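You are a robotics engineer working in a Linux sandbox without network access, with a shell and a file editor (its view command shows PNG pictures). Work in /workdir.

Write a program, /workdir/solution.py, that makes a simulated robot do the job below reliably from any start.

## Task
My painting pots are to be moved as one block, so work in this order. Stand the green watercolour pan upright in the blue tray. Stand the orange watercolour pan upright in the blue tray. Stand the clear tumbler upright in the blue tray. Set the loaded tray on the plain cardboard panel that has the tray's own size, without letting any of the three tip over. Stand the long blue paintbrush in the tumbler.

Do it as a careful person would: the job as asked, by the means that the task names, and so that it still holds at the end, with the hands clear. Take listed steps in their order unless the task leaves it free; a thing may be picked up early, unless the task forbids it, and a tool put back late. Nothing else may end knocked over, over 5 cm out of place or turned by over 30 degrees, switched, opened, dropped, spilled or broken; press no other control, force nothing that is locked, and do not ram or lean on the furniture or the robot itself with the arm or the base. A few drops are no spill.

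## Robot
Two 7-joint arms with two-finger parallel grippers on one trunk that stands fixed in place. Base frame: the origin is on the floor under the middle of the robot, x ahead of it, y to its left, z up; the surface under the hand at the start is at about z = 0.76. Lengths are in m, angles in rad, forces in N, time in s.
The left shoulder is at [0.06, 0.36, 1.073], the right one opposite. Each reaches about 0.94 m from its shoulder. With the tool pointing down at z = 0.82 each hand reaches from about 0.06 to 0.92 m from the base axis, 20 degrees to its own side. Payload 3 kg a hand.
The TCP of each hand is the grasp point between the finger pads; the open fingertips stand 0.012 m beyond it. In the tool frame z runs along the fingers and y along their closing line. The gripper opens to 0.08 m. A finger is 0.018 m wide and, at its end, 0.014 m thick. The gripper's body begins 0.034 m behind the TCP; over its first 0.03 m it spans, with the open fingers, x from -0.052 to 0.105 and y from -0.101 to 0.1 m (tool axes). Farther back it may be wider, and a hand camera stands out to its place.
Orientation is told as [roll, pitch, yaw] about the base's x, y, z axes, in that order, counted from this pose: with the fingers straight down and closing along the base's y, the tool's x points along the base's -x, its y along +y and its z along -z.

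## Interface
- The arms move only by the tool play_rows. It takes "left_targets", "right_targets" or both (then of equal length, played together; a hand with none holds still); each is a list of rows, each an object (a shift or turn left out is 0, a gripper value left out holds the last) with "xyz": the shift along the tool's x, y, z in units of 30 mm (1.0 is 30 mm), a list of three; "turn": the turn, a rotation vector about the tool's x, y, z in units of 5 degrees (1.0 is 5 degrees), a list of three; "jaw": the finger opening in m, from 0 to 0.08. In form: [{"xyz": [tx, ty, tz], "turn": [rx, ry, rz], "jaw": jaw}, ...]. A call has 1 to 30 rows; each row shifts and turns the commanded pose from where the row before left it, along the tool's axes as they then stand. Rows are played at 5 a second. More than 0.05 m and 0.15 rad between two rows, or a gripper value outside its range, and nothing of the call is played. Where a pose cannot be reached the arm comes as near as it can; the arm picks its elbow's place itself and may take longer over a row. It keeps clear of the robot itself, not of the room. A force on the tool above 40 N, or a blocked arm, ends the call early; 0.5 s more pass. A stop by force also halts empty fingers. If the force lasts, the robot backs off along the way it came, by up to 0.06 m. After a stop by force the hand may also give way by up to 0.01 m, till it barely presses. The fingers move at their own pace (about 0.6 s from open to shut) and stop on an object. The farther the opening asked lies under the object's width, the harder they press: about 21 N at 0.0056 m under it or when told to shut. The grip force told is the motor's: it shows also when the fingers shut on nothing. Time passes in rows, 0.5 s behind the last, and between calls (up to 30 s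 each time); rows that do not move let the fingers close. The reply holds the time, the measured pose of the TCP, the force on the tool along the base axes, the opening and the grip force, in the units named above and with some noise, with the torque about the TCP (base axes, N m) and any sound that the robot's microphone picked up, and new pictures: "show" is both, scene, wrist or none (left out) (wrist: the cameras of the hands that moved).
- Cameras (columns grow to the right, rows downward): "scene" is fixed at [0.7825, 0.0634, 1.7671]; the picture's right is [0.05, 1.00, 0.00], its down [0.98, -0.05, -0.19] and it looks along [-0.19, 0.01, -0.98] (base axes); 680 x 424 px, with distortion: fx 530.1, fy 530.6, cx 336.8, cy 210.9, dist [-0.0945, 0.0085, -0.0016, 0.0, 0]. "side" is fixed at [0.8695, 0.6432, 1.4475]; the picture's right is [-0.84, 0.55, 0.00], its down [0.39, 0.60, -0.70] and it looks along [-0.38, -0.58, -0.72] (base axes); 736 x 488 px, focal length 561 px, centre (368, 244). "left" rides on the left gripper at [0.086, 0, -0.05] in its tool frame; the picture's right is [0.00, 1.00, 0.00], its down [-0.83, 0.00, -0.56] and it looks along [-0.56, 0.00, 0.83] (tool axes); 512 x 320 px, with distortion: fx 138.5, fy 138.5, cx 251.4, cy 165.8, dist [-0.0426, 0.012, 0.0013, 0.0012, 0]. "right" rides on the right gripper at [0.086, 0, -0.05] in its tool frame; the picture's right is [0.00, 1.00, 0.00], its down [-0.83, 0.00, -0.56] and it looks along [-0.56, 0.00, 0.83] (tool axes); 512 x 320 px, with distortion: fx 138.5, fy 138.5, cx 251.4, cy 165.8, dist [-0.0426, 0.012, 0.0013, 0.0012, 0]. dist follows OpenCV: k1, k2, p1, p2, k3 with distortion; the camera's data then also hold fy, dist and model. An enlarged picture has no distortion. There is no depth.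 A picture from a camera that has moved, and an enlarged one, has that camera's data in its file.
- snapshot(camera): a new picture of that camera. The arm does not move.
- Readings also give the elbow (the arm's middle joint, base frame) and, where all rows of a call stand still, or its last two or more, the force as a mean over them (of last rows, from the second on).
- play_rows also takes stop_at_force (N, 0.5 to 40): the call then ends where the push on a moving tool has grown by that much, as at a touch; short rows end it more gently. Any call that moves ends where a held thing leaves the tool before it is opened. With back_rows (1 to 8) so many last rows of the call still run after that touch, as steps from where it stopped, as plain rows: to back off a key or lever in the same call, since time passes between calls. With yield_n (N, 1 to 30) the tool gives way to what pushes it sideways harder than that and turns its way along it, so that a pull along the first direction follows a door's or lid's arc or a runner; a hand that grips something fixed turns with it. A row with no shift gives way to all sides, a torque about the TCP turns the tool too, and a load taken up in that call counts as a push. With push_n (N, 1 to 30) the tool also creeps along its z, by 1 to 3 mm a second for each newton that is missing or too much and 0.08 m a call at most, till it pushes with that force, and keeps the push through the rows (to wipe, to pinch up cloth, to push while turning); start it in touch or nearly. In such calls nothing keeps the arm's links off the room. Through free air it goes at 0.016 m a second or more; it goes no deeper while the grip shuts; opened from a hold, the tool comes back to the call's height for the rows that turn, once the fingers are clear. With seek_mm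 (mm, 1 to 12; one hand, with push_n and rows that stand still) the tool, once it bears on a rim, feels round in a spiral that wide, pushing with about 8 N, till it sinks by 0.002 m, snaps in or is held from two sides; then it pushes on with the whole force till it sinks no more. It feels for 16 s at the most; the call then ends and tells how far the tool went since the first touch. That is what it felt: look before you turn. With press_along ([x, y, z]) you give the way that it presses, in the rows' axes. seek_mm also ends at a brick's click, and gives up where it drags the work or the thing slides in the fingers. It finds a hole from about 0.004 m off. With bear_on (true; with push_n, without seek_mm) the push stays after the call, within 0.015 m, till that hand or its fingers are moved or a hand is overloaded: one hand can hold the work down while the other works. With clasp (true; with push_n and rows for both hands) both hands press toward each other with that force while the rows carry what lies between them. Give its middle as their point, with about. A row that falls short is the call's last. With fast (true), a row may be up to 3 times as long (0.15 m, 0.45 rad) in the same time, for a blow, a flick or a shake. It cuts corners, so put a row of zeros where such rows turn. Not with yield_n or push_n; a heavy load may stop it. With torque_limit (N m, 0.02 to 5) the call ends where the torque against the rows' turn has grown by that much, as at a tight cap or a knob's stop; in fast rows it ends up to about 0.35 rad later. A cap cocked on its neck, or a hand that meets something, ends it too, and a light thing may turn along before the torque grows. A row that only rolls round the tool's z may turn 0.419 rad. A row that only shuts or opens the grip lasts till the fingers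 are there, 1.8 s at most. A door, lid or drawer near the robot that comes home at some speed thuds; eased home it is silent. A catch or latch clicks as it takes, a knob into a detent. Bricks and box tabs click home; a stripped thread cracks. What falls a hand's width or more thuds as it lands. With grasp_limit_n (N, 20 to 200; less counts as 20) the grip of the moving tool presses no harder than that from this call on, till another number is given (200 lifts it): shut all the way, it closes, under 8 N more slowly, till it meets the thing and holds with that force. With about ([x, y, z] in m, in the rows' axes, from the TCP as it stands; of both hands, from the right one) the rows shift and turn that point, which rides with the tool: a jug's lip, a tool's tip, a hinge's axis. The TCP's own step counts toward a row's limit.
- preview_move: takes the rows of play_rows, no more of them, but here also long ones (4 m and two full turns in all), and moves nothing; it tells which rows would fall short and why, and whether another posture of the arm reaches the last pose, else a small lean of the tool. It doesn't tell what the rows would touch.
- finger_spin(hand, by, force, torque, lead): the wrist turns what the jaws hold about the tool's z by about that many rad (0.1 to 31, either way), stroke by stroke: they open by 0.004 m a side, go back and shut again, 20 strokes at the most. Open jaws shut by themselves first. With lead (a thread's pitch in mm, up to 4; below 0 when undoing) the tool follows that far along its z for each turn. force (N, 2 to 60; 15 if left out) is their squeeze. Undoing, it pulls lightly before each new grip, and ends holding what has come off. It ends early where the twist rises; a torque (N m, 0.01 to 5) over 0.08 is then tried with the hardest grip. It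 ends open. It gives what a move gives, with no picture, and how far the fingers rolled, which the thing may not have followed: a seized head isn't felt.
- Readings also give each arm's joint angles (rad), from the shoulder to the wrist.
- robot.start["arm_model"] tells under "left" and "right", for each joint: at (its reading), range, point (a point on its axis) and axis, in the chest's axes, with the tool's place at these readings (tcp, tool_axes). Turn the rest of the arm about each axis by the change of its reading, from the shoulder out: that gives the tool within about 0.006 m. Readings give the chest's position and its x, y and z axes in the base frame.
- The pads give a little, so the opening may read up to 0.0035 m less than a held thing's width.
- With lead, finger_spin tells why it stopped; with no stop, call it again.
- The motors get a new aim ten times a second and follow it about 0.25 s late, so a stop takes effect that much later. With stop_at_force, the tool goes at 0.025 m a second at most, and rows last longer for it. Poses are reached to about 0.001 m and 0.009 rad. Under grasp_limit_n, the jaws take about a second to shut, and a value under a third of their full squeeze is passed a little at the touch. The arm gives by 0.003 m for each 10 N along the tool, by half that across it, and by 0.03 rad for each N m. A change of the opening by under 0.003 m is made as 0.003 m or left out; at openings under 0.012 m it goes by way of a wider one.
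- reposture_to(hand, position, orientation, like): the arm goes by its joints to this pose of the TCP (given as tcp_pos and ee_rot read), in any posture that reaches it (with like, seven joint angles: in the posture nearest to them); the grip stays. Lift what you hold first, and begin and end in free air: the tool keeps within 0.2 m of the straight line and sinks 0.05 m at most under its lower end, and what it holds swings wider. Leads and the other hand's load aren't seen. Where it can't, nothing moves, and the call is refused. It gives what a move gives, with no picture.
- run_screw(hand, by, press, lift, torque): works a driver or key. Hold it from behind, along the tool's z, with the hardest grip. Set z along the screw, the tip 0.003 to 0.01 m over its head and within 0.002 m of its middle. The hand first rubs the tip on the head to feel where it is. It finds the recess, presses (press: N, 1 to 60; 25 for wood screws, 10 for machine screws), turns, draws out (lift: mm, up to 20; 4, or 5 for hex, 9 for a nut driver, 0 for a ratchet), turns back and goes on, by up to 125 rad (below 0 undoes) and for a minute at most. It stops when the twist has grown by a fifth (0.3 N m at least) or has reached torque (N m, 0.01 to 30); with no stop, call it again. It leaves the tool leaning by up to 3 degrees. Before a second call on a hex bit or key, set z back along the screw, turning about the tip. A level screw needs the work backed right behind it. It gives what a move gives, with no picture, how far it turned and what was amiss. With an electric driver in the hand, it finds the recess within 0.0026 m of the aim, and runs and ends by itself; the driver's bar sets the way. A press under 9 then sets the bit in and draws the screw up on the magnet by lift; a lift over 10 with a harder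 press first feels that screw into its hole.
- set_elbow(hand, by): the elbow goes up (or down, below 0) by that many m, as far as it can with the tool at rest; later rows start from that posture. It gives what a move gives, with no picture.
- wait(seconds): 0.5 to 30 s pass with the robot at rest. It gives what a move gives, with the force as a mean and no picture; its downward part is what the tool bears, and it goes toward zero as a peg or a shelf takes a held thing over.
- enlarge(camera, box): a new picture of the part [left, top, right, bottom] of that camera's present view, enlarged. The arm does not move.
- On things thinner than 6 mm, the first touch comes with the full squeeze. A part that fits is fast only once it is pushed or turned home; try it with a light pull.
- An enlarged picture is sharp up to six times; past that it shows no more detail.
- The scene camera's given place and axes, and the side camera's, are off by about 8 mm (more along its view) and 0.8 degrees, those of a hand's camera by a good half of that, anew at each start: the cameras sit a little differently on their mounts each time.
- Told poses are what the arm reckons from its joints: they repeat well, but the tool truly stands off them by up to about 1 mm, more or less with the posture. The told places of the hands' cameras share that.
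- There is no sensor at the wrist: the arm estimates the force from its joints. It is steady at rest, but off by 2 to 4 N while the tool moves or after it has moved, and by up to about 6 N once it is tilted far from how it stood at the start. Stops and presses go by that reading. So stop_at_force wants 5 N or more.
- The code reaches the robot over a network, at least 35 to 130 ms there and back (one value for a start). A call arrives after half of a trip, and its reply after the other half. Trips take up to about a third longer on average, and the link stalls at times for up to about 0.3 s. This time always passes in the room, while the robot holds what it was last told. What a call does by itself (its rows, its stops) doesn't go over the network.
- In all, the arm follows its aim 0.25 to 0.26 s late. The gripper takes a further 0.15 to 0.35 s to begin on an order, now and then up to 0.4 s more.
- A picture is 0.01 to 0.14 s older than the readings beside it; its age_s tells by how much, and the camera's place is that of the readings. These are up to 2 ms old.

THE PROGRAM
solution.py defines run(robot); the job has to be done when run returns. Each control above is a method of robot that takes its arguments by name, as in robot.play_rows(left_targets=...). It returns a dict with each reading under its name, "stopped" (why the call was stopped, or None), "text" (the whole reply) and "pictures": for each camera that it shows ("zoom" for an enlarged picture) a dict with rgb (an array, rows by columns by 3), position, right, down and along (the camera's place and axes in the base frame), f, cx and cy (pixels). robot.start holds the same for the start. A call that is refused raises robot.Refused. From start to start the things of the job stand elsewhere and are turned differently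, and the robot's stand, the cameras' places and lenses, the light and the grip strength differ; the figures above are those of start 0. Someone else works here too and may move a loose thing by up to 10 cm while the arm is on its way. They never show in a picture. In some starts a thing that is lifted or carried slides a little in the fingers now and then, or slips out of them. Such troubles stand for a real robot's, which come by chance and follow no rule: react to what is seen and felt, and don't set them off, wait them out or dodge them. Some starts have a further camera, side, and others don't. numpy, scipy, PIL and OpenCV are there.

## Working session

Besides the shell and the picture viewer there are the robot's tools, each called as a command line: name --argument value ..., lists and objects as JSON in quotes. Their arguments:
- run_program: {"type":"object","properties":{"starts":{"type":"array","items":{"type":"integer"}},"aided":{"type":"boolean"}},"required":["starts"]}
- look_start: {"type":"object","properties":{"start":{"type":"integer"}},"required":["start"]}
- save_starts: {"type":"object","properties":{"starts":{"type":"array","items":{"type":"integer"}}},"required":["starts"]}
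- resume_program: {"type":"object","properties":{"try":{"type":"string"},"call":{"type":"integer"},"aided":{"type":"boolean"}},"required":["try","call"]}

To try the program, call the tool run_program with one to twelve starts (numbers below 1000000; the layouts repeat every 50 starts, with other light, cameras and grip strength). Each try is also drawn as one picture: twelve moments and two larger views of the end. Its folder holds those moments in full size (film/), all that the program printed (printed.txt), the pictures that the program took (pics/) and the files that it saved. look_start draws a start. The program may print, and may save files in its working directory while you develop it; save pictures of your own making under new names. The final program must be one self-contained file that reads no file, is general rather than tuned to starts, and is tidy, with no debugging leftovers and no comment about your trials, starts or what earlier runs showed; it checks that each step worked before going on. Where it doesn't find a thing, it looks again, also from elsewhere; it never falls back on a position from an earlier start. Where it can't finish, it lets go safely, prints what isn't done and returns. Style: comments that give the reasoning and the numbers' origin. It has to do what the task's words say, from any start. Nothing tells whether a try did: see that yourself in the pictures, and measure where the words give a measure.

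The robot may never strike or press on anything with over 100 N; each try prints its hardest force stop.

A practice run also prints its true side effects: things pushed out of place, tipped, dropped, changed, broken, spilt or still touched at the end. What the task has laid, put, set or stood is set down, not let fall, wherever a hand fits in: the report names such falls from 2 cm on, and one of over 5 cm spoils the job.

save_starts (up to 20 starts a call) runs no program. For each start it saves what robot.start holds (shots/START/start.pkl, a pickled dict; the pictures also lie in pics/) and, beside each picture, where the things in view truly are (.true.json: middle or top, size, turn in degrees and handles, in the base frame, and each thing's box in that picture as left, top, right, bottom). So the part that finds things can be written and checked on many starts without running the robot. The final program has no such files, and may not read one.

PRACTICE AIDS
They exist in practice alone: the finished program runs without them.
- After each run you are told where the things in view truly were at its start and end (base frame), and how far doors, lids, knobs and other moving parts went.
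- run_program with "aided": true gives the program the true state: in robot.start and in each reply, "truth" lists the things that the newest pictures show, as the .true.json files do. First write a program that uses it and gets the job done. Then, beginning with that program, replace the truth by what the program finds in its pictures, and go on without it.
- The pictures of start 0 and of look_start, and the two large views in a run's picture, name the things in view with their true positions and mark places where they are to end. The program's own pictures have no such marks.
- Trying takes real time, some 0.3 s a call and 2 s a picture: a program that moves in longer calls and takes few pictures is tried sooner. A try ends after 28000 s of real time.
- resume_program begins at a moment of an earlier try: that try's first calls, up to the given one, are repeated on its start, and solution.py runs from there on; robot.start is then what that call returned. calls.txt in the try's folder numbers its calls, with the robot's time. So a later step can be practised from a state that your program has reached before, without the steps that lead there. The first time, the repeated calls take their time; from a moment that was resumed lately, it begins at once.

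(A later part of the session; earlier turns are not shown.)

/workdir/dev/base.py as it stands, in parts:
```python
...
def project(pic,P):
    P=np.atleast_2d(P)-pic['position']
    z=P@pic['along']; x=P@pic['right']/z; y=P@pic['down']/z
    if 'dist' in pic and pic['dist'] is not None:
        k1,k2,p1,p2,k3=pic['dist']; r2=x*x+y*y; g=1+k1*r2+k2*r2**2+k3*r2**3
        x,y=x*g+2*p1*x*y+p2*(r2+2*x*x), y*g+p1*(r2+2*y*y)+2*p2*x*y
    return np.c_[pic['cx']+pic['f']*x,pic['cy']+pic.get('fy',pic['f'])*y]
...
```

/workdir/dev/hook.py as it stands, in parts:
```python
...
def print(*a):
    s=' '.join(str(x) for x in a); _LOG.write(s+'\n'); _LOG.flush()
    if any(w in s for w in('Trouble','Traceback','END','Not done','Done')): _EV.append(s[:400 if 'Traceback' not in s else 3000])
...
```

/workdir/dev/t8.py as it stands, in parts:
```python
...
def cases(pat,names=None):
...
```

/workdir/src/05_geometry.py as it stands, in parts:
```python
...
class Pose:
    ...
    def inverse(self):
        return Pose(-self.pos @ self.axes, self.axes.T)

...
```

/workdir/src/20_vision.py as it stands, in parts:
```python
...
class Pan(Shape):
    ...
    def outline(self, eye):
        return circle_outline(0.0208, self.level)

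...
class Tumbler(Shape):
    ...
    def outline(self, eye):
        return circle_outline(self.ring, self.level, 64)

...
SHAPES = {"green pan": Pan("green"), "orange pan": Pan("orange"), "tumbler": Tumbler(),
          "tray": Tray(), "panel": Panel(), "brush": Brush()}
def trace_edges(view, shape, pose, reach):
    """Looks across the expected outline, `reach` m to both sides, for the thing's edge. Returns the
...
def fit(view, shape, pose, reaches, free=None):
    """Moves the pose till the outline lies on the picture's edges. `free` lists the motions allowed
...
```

View /workdir/dev/v.png

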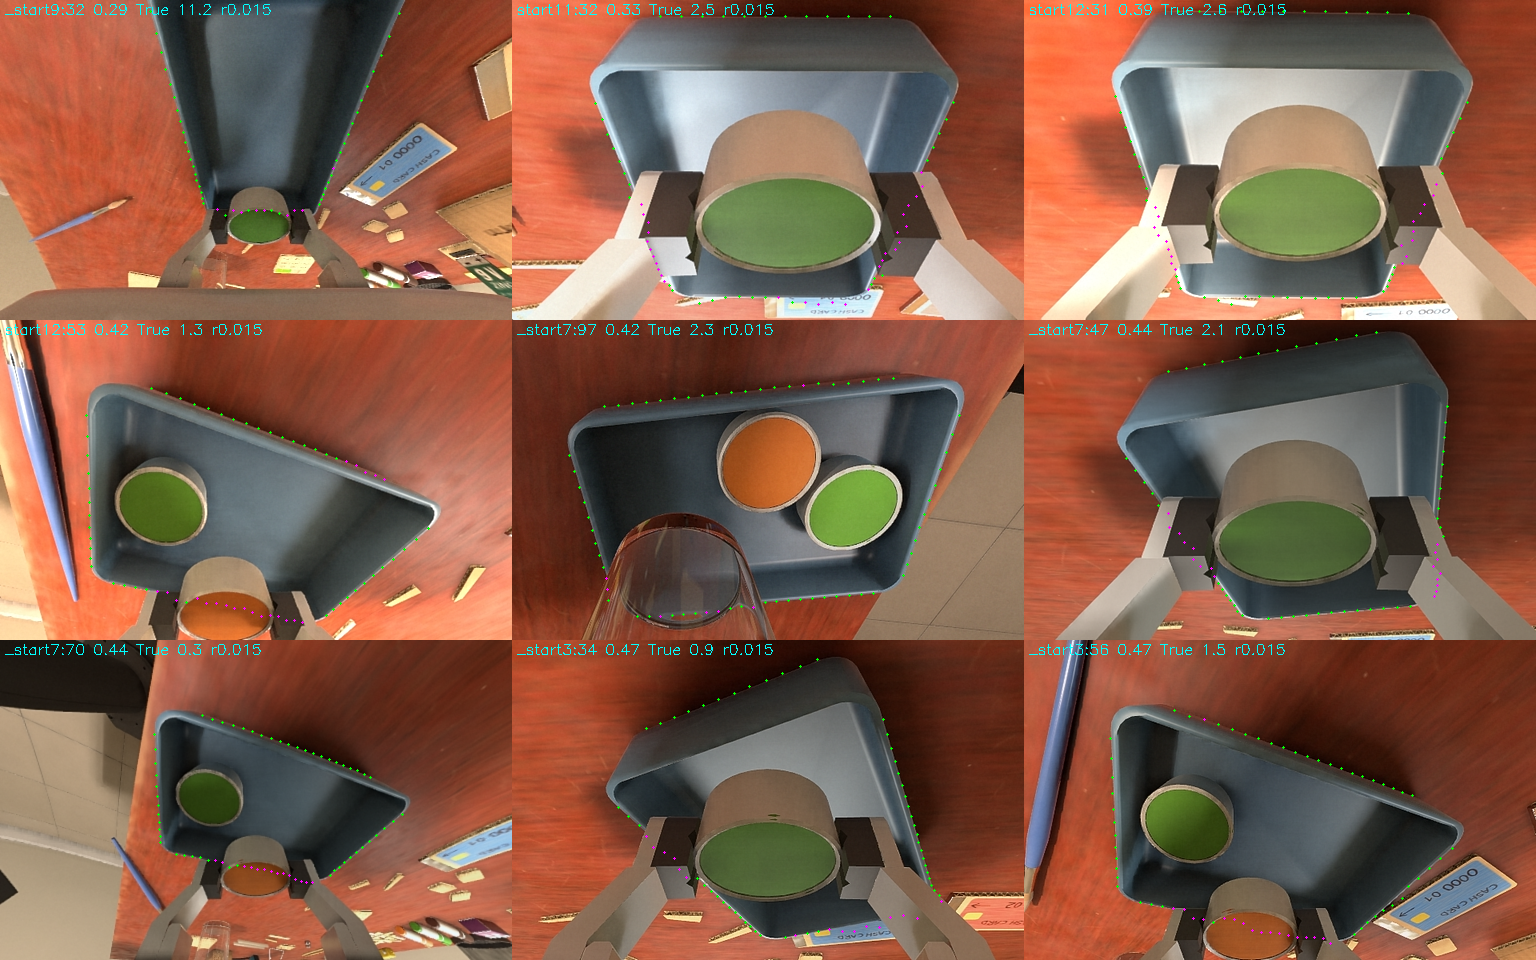

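```bash
cd /workdir && cat > dev/t9.py <<'E'
import sys; sys.path.insert(0,'dev')
from t8 import *
sh=S.SHAPES['tray']; R=[]
for d,n,name,v,e,pose,reach,t in cases('010_*',['tray']):
    if np.linalg.norm(v.pos-t.pos)>0.25: continue
    f,_=S.fit(v,sh,t,S.FINE); f=t
    loc,found,ac,clear=S.trace_edges(v,sh,f,0.003)
    eye=f.inverse()(v.pos); nor=sh.outline(eye)[1]
    P=f(loc); N=nor@f.axes.T
    px=v.project(P); dpx=np.sum((v.project(P+1e-4*N)-px)*ac,-1)/1e-4
    off=np.sum((found-px)*ac,-1)/dpx   # outward horizontal offset
    ang=np.degrees(np.arctan2(np.sum((eye-loc)*nor,-1),(eye-loc)[:,2]))
    for o,a,c,k in zip(off,ang,clear,nor): 
        if c: R.append((a,o*1000,abs(k[0])))
R=np.array(R)
for lo in range(-70,60,10):
    m=(R[:,0]>=lo)&(R[:,0]<lo+10)
    if m.sum()>20: print(lo,m.sum(),np.round(np.quantile(R[m,1],[.25,.5,.75]),2), np.round([np.median(R[m&(R[:,2]==k),1]) if (m&(R[:,2]==k)).any() else 0 for k in (0,1)],2))
E
python3 dev/t9.py; python3 dev/t8.py '010_*' tumbler
```

```text
-60 116 [-2.61 -1.79 -1.06] [-2.17 -1.7 ]
-50 335 [-1.44 -0.84 -0.1 ] [-0.9  -0.74]
-40 505 [-1.33 -0.86 -0.25] [-0.78 -0.98]
-30 945 [-0.71 -0.23  0.51] [ 0.   -0.42]
-20 484 [-0.47 -0.16  0.23] [-0.17 -0.16]
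-10 561 [-0.76  0.21  0.97] [ 0.24 -0.56]
0 526 [-0.72 -0.15  0.46] [-0.15  0.  ]
10 46 [-1.03 -0.85 -0.54] [-0.69 -0.87]
20 69 [-1.   -0.71 -0.5 ] [-0.2 -1. ]
44 quantiles [0.44 0.53 0.66 0.77 0.89] err [1.  1.7 2.2 2.3]
```

View /workdir/dev/v.png

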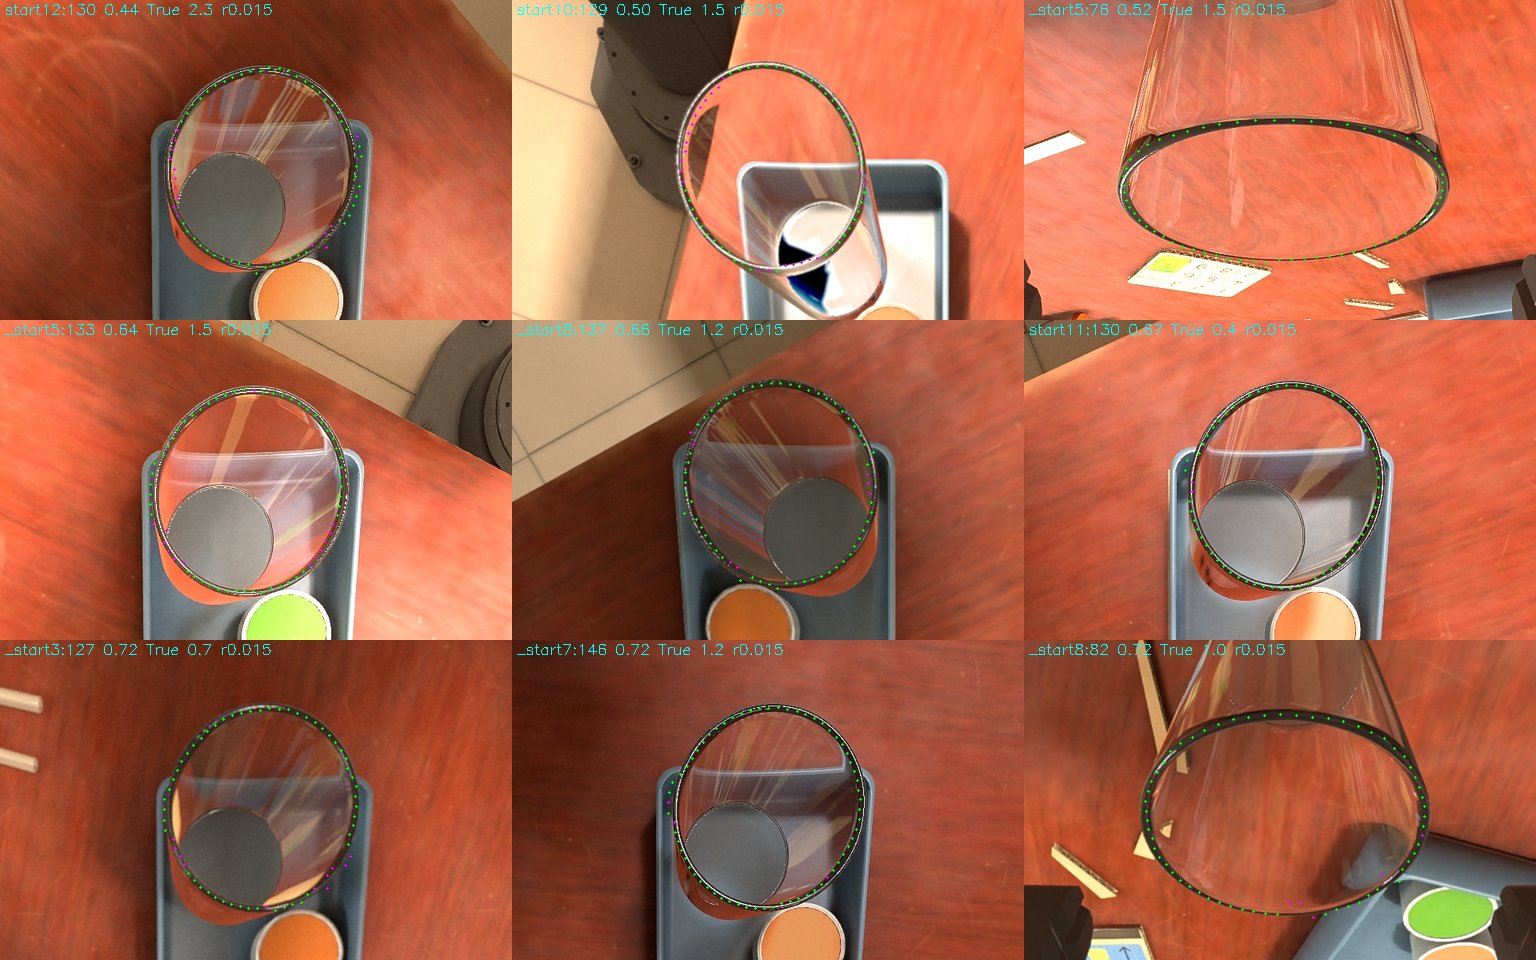

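```bash
cd /workdir; ls; wc -l src/*.py dev/*.py; cat src/00_head.py src/05_geometry.py src/10_camera.py
```

```text
dev
pics
runs
shots
solution.py
src
start0
    42 src/00_head.py
    59 src/05_geometry.py
   150 src/10_camera.py
   300 src/20_vision.py
   414 src/30_model.py
   121 src/40_robot.py
   434 src/50_job.py
    58 dev/base.py
    34 dev/colstats.py
    11 dev/data.py
    11 dev/e1.py
    66 dev/e2.py
    36 dev/e3.py
     8 dev/e4.py
    96 dev/hook.py
    34 dev/layout.py
     3 dev/lib.py
    13 dev/mont.py
    12 dev/summ.py
    17 dev/t1.py
     9 dev/t2.py
    22 dev/t3.py
    25 dev/t4.py
    17 dev/t5.py
    28 dev/t6.py
    24 dev/t7.py
    28 dev/t8.py
    18 dev/t9.py
    26 dev/view.py
  2116 total
"""Loads two watercolour pans and a tumbler into the tray, sets the tray on its panel and stands
the paintbrush in the tumbler.

The program first finds its cameras' mounting errors from the table's grain. It then repeats one
cycle: work out from what it has seen which step is the first one not done, plan that step against
a model of the arms' reach and the hands' shape, look closely, act, and look again. A thing that
was moved or has slipped is therefore handled like any other: it is found anew and the step redone.
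"""
import collections
import functools
import itertools

import cv2
import numpy as np
from scipy.optimize import least_squares, minimize
from scipy.spatial import cKDTree
from scipy.spatial.transform import Rotation

# Lengths are in m, angles in rad and forces in N.
HANDS = ("left", "right")
TABLE_Z = 0.76
TRAVEL_Z = 0.90                              # of the TCP: the fingertips pass 35 mm over the tumbler
WORK_AREA = ((0.36, 0.92), (-0.70, 0.70))    # x and y of the table as far as the arms reach
PIXEL_OFFSET = -0.5                          # cx and cy count from a pixel's corner, OpenCV from its middle

# The things' measured sizes.
PAN_RADIUS, PAN_HEIGHT = 0.022, 0.018
TUMBLER_RADIUS, TUMBLER_FOOT_RADIUS, TUMBLER_HEIGHT, TUMBLER_FLOOR = 0.0325, 0.030, 0.085, 0.012
TRAY_HALF, TRAY_HEIGHT, TRAY_FLOOR, TRAY_WALL = (0.075, 0.05), 0.03, 0.004, 0.003
PANEL_HEIGHT = 0.003                         # its length and width are the tray's
BRUSH_HALF, BRUSH_RADIUS = 0.1125, 0.005

PANS = ("green pan", "orange pan")
POTS = PANS + ("tumbler",)                   # in the order of loading
THINGS = POTS + ("tray", "panel", "brush")
UP = np.array([0.0, 0.0, 1.0])


class Trouble(Exception):
    """A step didn't go as planned. The job lets go safely, looks again and plans anew."""


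# ----------------------------------------------------------------------------------------------
# Geometry
# ----------------------------------------------------------------------------------------------

class Pose:
    """A place and the axes (as columns) of a frame."""

    def __init__(self, pos, axes):
        self.pos = np.array(pos, float)
        self.axes = np.array(axes, float)

    @classmethod
    def level(cls, pos, yaw):
        return cls(pos, about_z(yaw))

    def __call__(self, points):
        return self.pos + np.asarray(points, float) @ self.axes.T

    def __matmul__(self, other):
        return Pose(self(other.pos), self.axes @ other.axes)

    def inverse(self):
        return Pose(-self.pos @ self.axes, self.axes.T)

    def shifted(self, by):
        return Pose(self.pos + by, self.axes)

    @property
    def yaw(self):
        return np.arctan2(self.axes[1, 0], self.axes[0, 0])

    @property
    def tilt(self):
        return np.arccos(np.clip(self.axes[2, 2], -1, 1))


def about_z(angle):
    c, s = np.cos(angle), np.sin(angle)
    return np.array([[c, -s, 0], [s, c, 0], [0, 0, 1]])


def about_y(angle):
    c, s = np.cos(angle), np.sin(angle)
    return np.array([[c, 0, s], [0, 1, 0], [-s, 0, c]])


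def unit(vectors):
    return vectors / np.maximum(np.linalg.norm(vectors, axis=-1, keepdims=True), 1e-12)


def wrap(angle, period=2 * np.pi):
    return (angle + period / 2) % period - period / 2


def box_distance(points, half, corner=0.0):
    """Signed distance of points from a centred box (in 2 or 3 dimensions) with rounded corners."""
    beyond = np.abs(points) - (np.asarray(half) - corner)
    return np.linalg.norm(np.maximum(beyond, 0), axis=-1) + np.minimum(beyond.max(-1), 0) - corner

# ----------------------------------------------------------------------------------------------
# Cameras
# ----------------------------------------------------------------------------------------------

class View:
    """One picture with its camera. `mount` is that camera's mounting error (shift in m, then turn
    in rad, both in the camera's own axes); it is shared by all pictures of the camera."""

    def __init__(self, picture, camera, mount):
        self.camera = camera
        self.rgb = np.asarray(picture["rgb"], np.float32)
        self.focal = np.array([picture["f"], picture.get("fy", picture["f"])], float)
        self.centre = np.array([picture["cx"], picture["cy"]], float) + PIXEL_OFFSET
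        self.dist = np.array(picture["dist"] if picture.get("dist") is not None else [0.0] * 5, float)
        self.told_pos = np.array(picture["position"], float)
        self.told_axes = np.array([picture["right"], picture["down"], picture["along"]], float)
        self.set_mount(mount)
        self.maps = {}

    def set_mount(self, mount):
        self.pos = self.told_pos + mount[:3] @ self.told_axes
        self.axes = Rotation.from_rotvec(mount[3:]).as_matrix() @ self.told_axes

    def project(self, points):
        """Pixels of base-frame points; far outside the picture for points the camera can't show."""
        local = (np.asarray(points, float) - self.pos) @ self.axes.T
        depth = np.maximum(local[..., 2], 1e-4)
        x, y = local[..., 0] / depth, local[..., 1] / depth
        r2 = x * x + y * y
        # Beyond the picture's corners the distortion polynomial folds back into the picture.
        corner = np.maximum(np.abs(self.centre), np.abs(self.rgb.shape[1::-1] - self.centre))
        outside = (r2 > 1.5 * np.sum((corner / self.focal) ** 2)) | (local[..., 2] < 1e-3)
        k1, k2, p1, p2, k3 = self.dist
        gain = 1 + r2 * (k1 + r2 * (k2 + r2 * k3))
        bent = np.stack([x * gain + 2 * p1 * x * y + p2 * (r2 + 2 * x * x),
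                         y * gain + 2 * p2 * x * y + p1 * (r2 + 2 * y * y)], -1)
        return np.where(outside[..., None], -1e4, self.centre + self.focal * bent)

    def inside(self, pixels, margin=1):
        height, width = self.rgb.shape[:2]
        u, v = pixels[..., 0], pixels[..., 1]
        return (u >= margin) & (u < width - 1 - margin) & (v >= margin) & (v < height - 1 - margin)

    def sample(self, image, points):
        """Values of an image of this view at base-frame points, and which of them it shows."""
        pixels = self.project(points).astype(np.float32)
        flat = pixels.reshape(-1, pixels.shape[-2], 2)
        values = cv2.remap(image, flat[..., 0], flat[..., 1], cv2.INTER_LINEAR,
                           borderMode=cv2.BORDER_REPLICATE)
        return values.reshape(pixels.shape[:-1] + image.shape[2:]), self.inside(pixels)

    def footprint(self, points):
        """Metres per pixel at these points, across the line of sight."""
        return np.linalg.norm(np.asarray(points) - self.pos, axis=-1) / self.focal[0]


def grid(x_range, y_range, z, step):
    """Points of a level plane; axis 0 runs along x and axis 1 along y."""
    x, y = np.meshgrid(np.arange(*x_range, step), np.arange(*y_range, step), indexing="ij")
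    return np.stack([x, y, np.full_like(x, z)], -1)


def grain_map(view, points):
    """The table's grain, seen from straight above, and where the view shows bare table.
    Only bare table is used: whatever lies on it is higher and would bring parallax."""
    rgb, shown = view.sample(view.rgb, points)
    rays = points - view.pos
    shown &= -rays[..., 2] > 0.5 * np.linalg.norm(rays, axis=-1)
    bare = shown & (view.sample(colour_map(view, "table"), points)[0] > 0.5)
    bare = cv2.erode(bare.astype(np.uint8), np.ones((5, 5), np.uint8)).astype(np.float32)
    light = np.log(rgb.sum(-1) + 20) * bare

    def mean(sigma):
        return cv2.GaussianBlur(light, (0, 0), sigma) / (cv2.GaussianBlur(bare, (0, 0), sigma) + 1e-3)

    # The band pass drops the sensor's noise and the arms' soft shadows.
    return (mean(1.0) - mean(5.0)) * bare, bare


def match_grain(first, second, reach):
    """Grid cells of patches in the first grain map, and of the same patches in the second."""
    (grain_a, bare_a), (grain_b, bare_b) = first, second
    half, edge = 16, 16 + reach
    cover = cv2.blur(bare_a * bare_b, (2 * half + 1, 2 * half + 1))
    found = []
    for i in range(edge, cover.shape[0] - edge, half):
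        for j in range(edge, cover.shape[1] - edge, half):
            if cover[i, j] < 0.8:
                continue
            match = cv2.matchTemplate(grain_b[i - edge:i + edge + 1, j - edge:j + edge + 1],
                                      grain_a[i - half:i + half + 1, j - half:j + half + 1],
                                      cv2.TM_CCOEFF_NORMED)
            a, b = np.unravel_index(match.argmax(), match.shape)
            if match[a, b] > 0.55 and 0 < a < 2 * reach and 0 < b < 2 * reach:
                found.append([i, j, i + a - reach + peak_offset(match[a - 1:a + 2, b]),
                              j + b - reach + peak_offset(match[a, b - 1:b + 2])])
    return np.reshape(found, (-1, 2, 2))


def peak_offset(three):
    """Where the parabola through three neighbouring values has its top."""
    return 0.5 * (three[0] - three[2]) / min(three[0] - 2 * three[1] + three[2], -1e-9)


def calibrate(views, mounts):
    """Finds the cameras' mounting errors: with the right ones, the same bit of grain lands on the
    same spot of the table in every view. The hands' known poses fix the scale and the place.
    Returns how many patches agree to 1.5 mm for each camera."""
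    step = 0.0015
    points = grid(*WORK_AREA, TABLE_Z, step)
    cameras = sorted({view.camera for view in views})
    # The stated errors: 8 mm and 0.8 degrees for fixed cameras, a good half for a hand's.
    spread = np.concatenate([np.repeat([0.008, 0.014], 3) * (0.6 if camera in HANDS else 1.0)
                             for camera in cameras])
    errors = np.concatenate([mounts[camera] for camera in cameras])

    def use(values):
        for view in views:
            view.set_mount(values.reshape(-1, 6)[cameras.index(view.camera)])

    def on_table(view, directions):
        rays = directions @ view.axes
        return view.pos[:2] + rays[:, :2] * (TABLE_Z - view.pos[2]) / rays[:, 2:]

    def gaps(pairs):
        return [on_table(a, to_a) - on_table(b, to_b) for a, to_a, b, to_b in pairs]

    def residuals(values, pairs):
        use(values)
        return np.concatenate([gap.ravel() / 0.001 for gap in gaps(pairs)] + [values / spread])

    pairs = []
    for reach, tolerance in ((28, 3.0), (10, 1.0), (4, 0.6)):
        maps = [grain_map(view, points) for view in views]
        pairs = []
        for (a, map_a), (b, map_b) in itertools.combinations(zip(views, maps), 2):
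            if a.camera in HANDS or b.camera in HANDS:
                cells = match_grain(map_a, map_b, reach)
                spots = points[0, 0] + step * np.pad(cells, ((0, 0), (0, 0), (0, 1)))
                pairs.append((a, (spots[:, 0] - a.pos) @ a.axes.T, b, (spots[:, 1] - b.pos) @ b.axes.T))
        errors = least_squares(residuals, errors, args=(pairs,), x_scale=spread, loss="cauchy",
                               f_scale=tolerance, max_nfev=25).x
        use(errors)
    agreeing = dict.fromkeys(cameras, 0)
    for (a, _, b, _), gap in zip(pairs, gaps(pairs)):
        for camera in {a.camera, b.camera}:
            agreeing[camera] += int(np.sum(np.linalg.norm(gap, axis=1) < 0.0015))
    mounts.update(zip(cameras, errors.reshape(-1, 6)))
    return agreeing
```

```bash
cd /workdir; cat src/20_vision.py
```

```text
# ----------------------------------------------------------------------------------------------
# Finding things: a coarse template search on a level plane, then a fit of the thing's outline
# ----------------------------------------------------------------------------------------------

def ramp(values, low, high):
    return np.clip((values - low) / (high - low), 0, 1)


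def colour_map(view, kind):
    """Per-pixel measures. They are ratios of the colour channels, so light and shade drop out.
    As logarithms, red/green is about 0.75 for the table, 0.55 for orange paint, 0.25 for cardboard
    and -0.3 for green paint; green/blue is 0.45, 0.85, 0.45 and 1.0; blue/red is -1.2 for the
    table and above 0 for the tray and the brush's handle."""
    if kind not in view.maps:
        r, g, b = np.moveaxis(np.log(cv2.GaussianBlur(view.rgb, (0, 0), 0.6) + 5), -1, 0)
        red, yellow, blue = r - g, g - b, b - r
        view.maps[kind] = {
            "table": lambda: ramp(red, 0.38, 0.52) * ramp(red - yellow, -0.08, 0.08),
            "green": lambda: ramp(-red, -0.05, 0.08) * ramp(yellow, 0.1, 0.3),
            "orange": lambda: ramp(red, 0.15, 0.3) * ramp(yellow - red, -0.2, -0.05)
            * ramp(-blue, 0.6, 0.9),
            "cardboard": lambda: ramp(-red, -0.55, -0.42) * ramp(-blue, 0.05, 0.2) * ramp(g, 3.7, 4.1),
            "blue": lambda: ramp(blue, -0.3, -0.05),
            "bluish": lambda: ramp(blue, -0.8, -0.1) * ramp(-yellow, -0.3, -0.1),
            "blueness": lambda: blue,
            "whiteness": lambda: b,
            "brightness": lambda: g,
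            "darkness": lambda: -r,
        }[kind]().astype(np.float32)
    return view.maps[kind]


def circle_outline(radius, z, count=48):
    angles = np.arange(count) * 2 * np.pi / count
    normals = np.stack([np.cos(angles), np.sin(angles), 0 * angles], -1)
    return radius * normals + [0, 0, z], normals


def rectangle_outline(half, corner, z):
    """Points about 6 mm apart on the straight parts of a rectangle's sides, with their normals."""
    points, normals = [], []
    for axis, sign in itertools.product((0, 1), (-1, 1)):
        reach = half[1 - axis] - corner
        for along in np.linspace(-reach, reach, int(reach / 0.003)):
            points.append(np.insert([along, z], axis, sign * half[axis]))
            normals.append(sign * np.eye(3)[axis])
    return np.array(points), np.array(normals)


class Shape:
    """What a thing looks like. Its frame has the origin in the middle of its foot and z up."""
    period = 0.0        # of its turn about z; 0 for a round thing
    line_width = 0.0    # its outline is a step, or else a line that wide
    least = 0.6         # share of the outline that has to show

    def coarse_map(self, view, points, step):
        return view.sample(colour_map(view, self.colour), points)

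    def bands(self, x, y):
        """Where the coarse map is to be high, and where low."""
        distance = box_distance(np.stack([x, y], -1), self.half, self.corner)
        return distance < -self.slack, (distance > self.slack) & (distance < self.slack + 0.01)

    def strength(self, inner, middle, outer):
        """How clear an edge is, from the edge map just inside, on and just outside it."""
        return inner - outer

    def guesses(self, pose):
        """The poses to fit from, for a match of the template."""
        return [pose]

    def probes(self):
        """Points that have to show the thing's own colour."""
        return circle_outline(0.5 * self.half[1], self.level, 16)[0]

    def has_colour(self, view, pose):
        values, shown = view.sample(colour_map(view, self.colour), pose(self.probes()))
        return shown.any() and values[shown].mean() > 0.5


class Pan(Shape):
    """Known by the disc of paint and the white ring of its rim."""
    half, corner, slack, level = (PAN_RADIUS,) * 2, PAN_RADIUS, 0.004, PAN_HEIGHT - 0.0003
    edge, contrast, size, line_width = "whiteness", 0.12, 0.03, 0.0022
    least = 0.7

    def __init__(self, colour):
        self.colour = colour

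    def outline(self, eye):
        return circle_outline(0.0208, self.level)

    def strength(self, inner, middle, outer):
        # On the near side the pan's white wall lies next to the ring, so the paint counts most.
        return middle - 0.7 * inner - 0.3 * outer


class Tumbler(Shape):
    """The glass is clear but for its rim, which shows as a dark ring."""
    level, line_width = TUMBLER_HEIGHT - 0.0005, 0.0026
    edge, contrast, size = "darkness", 0.07, 0.05
    least = 0.7
    ring = 0.0313

    def outline(self, eye):
        return circle_outline(self.ring, self.level, 64)

    def strength(self, inner, middle, outer):
        return middle - np.maximum(inner, outer)

    def coarse_map(self, view, points, step):
        dark, shown = view.sample(colour_map(view, "darkness"), points)
        thin = cv2.morphologyEx(dark, cv2.MORPH_TOPHAT, np.ones((5, 5), np.uint8))
        return ramp(thin, 0.03, 0.2).astype(np.float32), shown

    def bands(self, x, y):
        distance = np.abs(np.hypot(x, y) - self.ring)
        return distance < 0.0012, (distance > 0.004) & (distance < 0.008)

    def has_colour(self, view, pose):
        return True


class Tray(Shape):
    """Known by its blue silhouette: the rim on the far sides and the foot on the near ones."""
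    half, corner, slack, level = TRAY_HALF, 0.01, 0.008, TRAY_HEIGHT / 2
    colour, edge, contrast, size, period = "blue", "blueness", 0.3, 0.1, np.pi

    def outline(self, eye):
        points, normals = rectangle_outline(self.half, 0.012, TRAY_HEIGHT)
        points[np.sum((eye - points) * normals, -1) > 0, 2] = 0.001
        return points, normals

    def probes(self):
        # The rim, which stays in sight when the tray is full.
        return rectangle_outline(np.subtract(self.half, 0.002), 0.012, TRAY_HEIGHT)[0]


class Panel(Shape):
    half, corner, slack, level = TRAY_HALF, 0.0, 0.004, PANEL_HEIGHT
    colour, edge, contrast, size, period = "cardboard", "brightness", 0.15, 0.1, np.pi
    least = 0.7

    def outline(self, eye):
        return rectangle_outline(self.half, 0.004, self.level)


class Brush(Shape):
    """Known by its tapered blue handle; its x runs toward the bristles."""
    level = BRUSH_RADIUS
    colour, edge, contrast, size, period = "bluish", "blueness", 0.25, 0.125, 2 * np.pi
    profile = ((-0.112, -0.08, -0.05, -0.02, 0.025, 0.0525),        # along the handle
               (0.0017, 0.003, 0.004, 0.0047, 0.0051, 0.0042))      # its radius there

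    def outline(self, eye):
        x = np.linspace(-0.106, 0.048, 24)
        radius = np.interp(x, *self.profile)
        # A round handle's silhouette lies across the line of sight.
        side = unit(np.cross(eye - [0, 0, self.level], [1.0, 0, 0]))
        slope = np.gradient(radius, x)[:, None] * [-1.0, 0, 0]
        axis = x[:, None] * [1.0, 0, 0] + [0, 0, self.level]
        ends = np.repeat([[-0.112, 0, self.level], [0.0525, 0, self.level]], 3, 0)
        ends += np.array([-0.0005, 0, 0.0005, -0.0015, 0, 0.0015])[:, None] * side
        points = np.vstack([axis + radius[:, None] * side, axis - radius[:, None] * side, ends])
        normals = np.vstack([slope + side, slope - side, np.repeat([[-1.0, 0, 0], [1, 0, 0]], 3, 0)])
        return points, unit(normals)

    def bands(self, x, y):
        """The thick part of the handle, centred: which end is which is left to the fit."""
        along, on_axis = np.abs(x) < 0.06, np.abs(y) < 0.003
        beside = along & (np.abs(np.abs(y) - 0.011) < 0.002)
        return along & on_axis, beside | (on_axis & (np.abs(np.abs(x) - 0.105) < 0.015))

    def guesses(self, pose):
        return [pose @ Pose.level([0, 0, 0], turn) @ Pose.level([0.015, 0, 0], 0) for turn in (0, np.pi)]

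    def has_colour(self, view, pose):
        """Besides the blue, ferrule and bristles have to lie at the head, and the tail be bluer."""
        head = np.linspace(0.06, 0.102, 12)[:, None] * [1.0, 0, 0] + [0, 0, self.level]
        table, shown = view.sample(colour_map(view, "table"), pose(head))
        blue = [view.sample(colour_map(view, "blueness"), pose(head * [end, 1, 1]))[0] for end in (1, -1)]
        return (super().has_colour(view, pose) and shown.any() and table[shown].mean() < 0.6
                and blue[1].mean() > blue[0][shown].mean() + 0.1)

    def probes(self):
        return np.linspace(-0.07, 0.045, 16)[:, None] * [1.0, 0, 0] + [0, 0, self.level]


SHAPES = {"green pan": Pan("green"), "orange pan": Pan("orange"), "tumbler": Tumbler(),
          "tray": Tray(), "panel": Panel(), "brush": Brush()}


def trace_edges(view, shape, pose, reach):
    """Looks across the expected outline, `reach` m to both sides, for the thing's edge. Returns the
    outline's points, the pixels found, the directions searched and which edges are clear."""
    local, normals = shape.outline(pose.inverse()(view.pos))
    points, normals = pose(local), normals @ pose.axes.T
    pixels = view.project(points)
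    eps = 1e-4
    outward = view.project(points + eps * normals) - pixels
    across = unit(outward)
    if not isinstance(shape, Brush):
        tangent = unit(view.project(points + eps * np.cross(pose.axes[:, 2], normals)) - pixels)
        across = unit(outward - tangent * np.sum(outward * tangent, -1, keepdims=True))
    scale = np.median(view.footprint(points))
    fine = max(0.33, 0.0002 / scale)        # pixels between samples
    span = int(np.ceil(max(reach / scale, 1.5) / fine))
    lag = int(round(max(shape.line_width / scale, 0.0007 / scale, 2.0 if shape.line_width else 1.4) / fine))
    offsets = np.arange(-span - lag, span + lag + 1) * fine
    where = (pixels[:, None] + offsets[:, None] * across[:, None]).astype(np.float32)
    line = cv2.remap(colour_map(view, shape.edge), where[..., 0], where[..., 1], cv2.INTER_LINEAR,
                     borderMode=cv2.BORDER_REPLICATE)
    line = cv2.GaussianBlur(line, (2 * lag + 1, 1), lag / 4)
    strength = shape.strength(line[:, :-2 * lag], line[:, lag:-lag], line[:, 2 * lag:])
    # Of several clear edges the one nearest to the expected place wins.
    weight = 1 - 0.5 * np.linspace(-1, 1, 2 * span + 1) ** 2
    best = np.argmax(np.sqrt(np.maximum(strength, 0)) * weight ** 0.5, axis=1)
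    rows = np.arange(len(best))
    for _ in range(lag):
        ahead, behind = np.minimum(best + 1, 2 * span), np.maximum(best - 1, 0)
        best = np.choose(np.argmax([strength[rows, i] for i in (best, ahead, behind)], 0),
                         (best, ahead, behind))
    clear = (strength[rows, best] > shape.contrast) & view.inside(pixels, 2)
    return local, pixels + ((best - span) * fine)[:, None] * across, across, clear


def fit(view, shape, pose, reaches, free=None):
    """Moves the pose till the outline lies on the picture's edges. `free` lists the motions allowed
    (shift and turn, base axes); by default those of a thing that stands on a level surface.
    Returns the pose and the share of the outline that lies on an edge."""
    if free is None:
        free = np.eye(6)[[0, 1, 5] if shape.period else [0, 1]]
    free = np.asarray(free, float)
    share = 0.0
    for reach in reaches:
        local, found, across, clear = trace_edges(view, shape, pose, reach)
        if clear.mean() < 0.3:
            return pose, 0.0
        scale = view.footprint(pose(local))
        tolerance = np.maximum(0.0009, 0.8 * scale)

        def moved(amounts):
            motion = amounts @ free
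            return Pose(pose.pos + motion[:3], Rotation.from_rotvec(motion[3:]).as_matrix() @ pose.axes)

        def misses(trial):
            return np.sum((view.project(trial(local)) - found) * across, -1) * scale

        for softness in (reach, reach / 2, reach / 4, 0.0):
            miss = misses(pose)
            slopes = np.stack([(misses(moved(1e-4 * e)) - miss) / 1e-4 for e in np.eye(len(free))], -1)
            weights = clear / (1 + (miss / np.maximum(tolerance, softness)) ** 2) ** 2
            normal = slopes.T @ (slopes * weights[:, None])
            # A slight damping leaves alone what the visible edges don't determine.
            damping = np.diag(1e-3 * np.sum(slopes[clear] ** 2, 0) + 1e-9)
            pose = moved(-np.linalg.solve(normal + damping, slopes.T @ (weights * miss)))
        share = np.mean(clear & (np.abs(misses(pose)) < tolerance))
    return pose, share


def candidates(view, shape, z, area, count):
    """The best places and turns of the shape's template, for a foot at height z."""
    step = 0.0015 if isinstance(shape, Tumbler) else 0.0025
    pad = shape.size + 0.02
    points = grid(*[(low - pad, high + pad) for low, high in area], z + shape.level, step)
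    values, shown = shape.coarse_map(view, points, step)
    # From afar or at a flat angle, anything may look like the thing.
    steep = unit(view.pos - points)[..., 2]
    values = values * (shown & (steep > 0.4) & (view.footprint(points) < 0.0035 * steep ** 0.5))
    cells = int(pad / step)
    x, y = np.mgrid[-cells:cells + 1, -cells:cells + 1] * step
    best, best_yaw = np.full(values.shape, -1.0, np.float32), np.zeros(values.shape)
    for yaw in np.arange(0, np.pi, np.radians(5 if isinstance(shape, Brush) else 7.5)) if shape.period else [0.0]:
        high, low = shape.bands(x * np.cos(yaw) + y * np.sin(yaw), y * np.cos(yaw) - x * np.sin(yaw))
        score = cv2.filter2D(values, -1, (high / high.sum() - low / low.sum()).astype(np.float32),
                             borderType=cv2.BORDER_CONSTANT)
        best_yaw[score > best] = yaw
        best = np.maximum(best, score)
    best[:cells] = best[-cells:] = best[:, :cells] = best[:, -cells:] = -1
    poses = []
    for _ in range(count):
        i, j = np.unravel_index(best.argmax(), best.shape)
        if best[i, j] < 0.2:
            break
        poses.append(Pose.level([*points[i, j, :2], z], best_yaw[i, j]))
        cv2.circle(best, (int(j), int(i)), int(0.025 / step), -1, -1)
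    return poses


def detect(view, shape, z, area=WORK_AREA):
    """The thing's pose and the share of its outline seen, or (None, 0) if the view doesn't show it."""
    best = None, 0.0
    for pose in candidates(view, shape, z, area, 4):
        wide = 0.014 if shape.period else 0.005
        for start in shape.guesses(pose):
            found, share = fit(view, shape, start, (wide, wide / 2, 0.003, 0.002))
            if share >= max(shape.least, best[1]) and shape.has_colour(view, found):
                best = found, share
    return best
```

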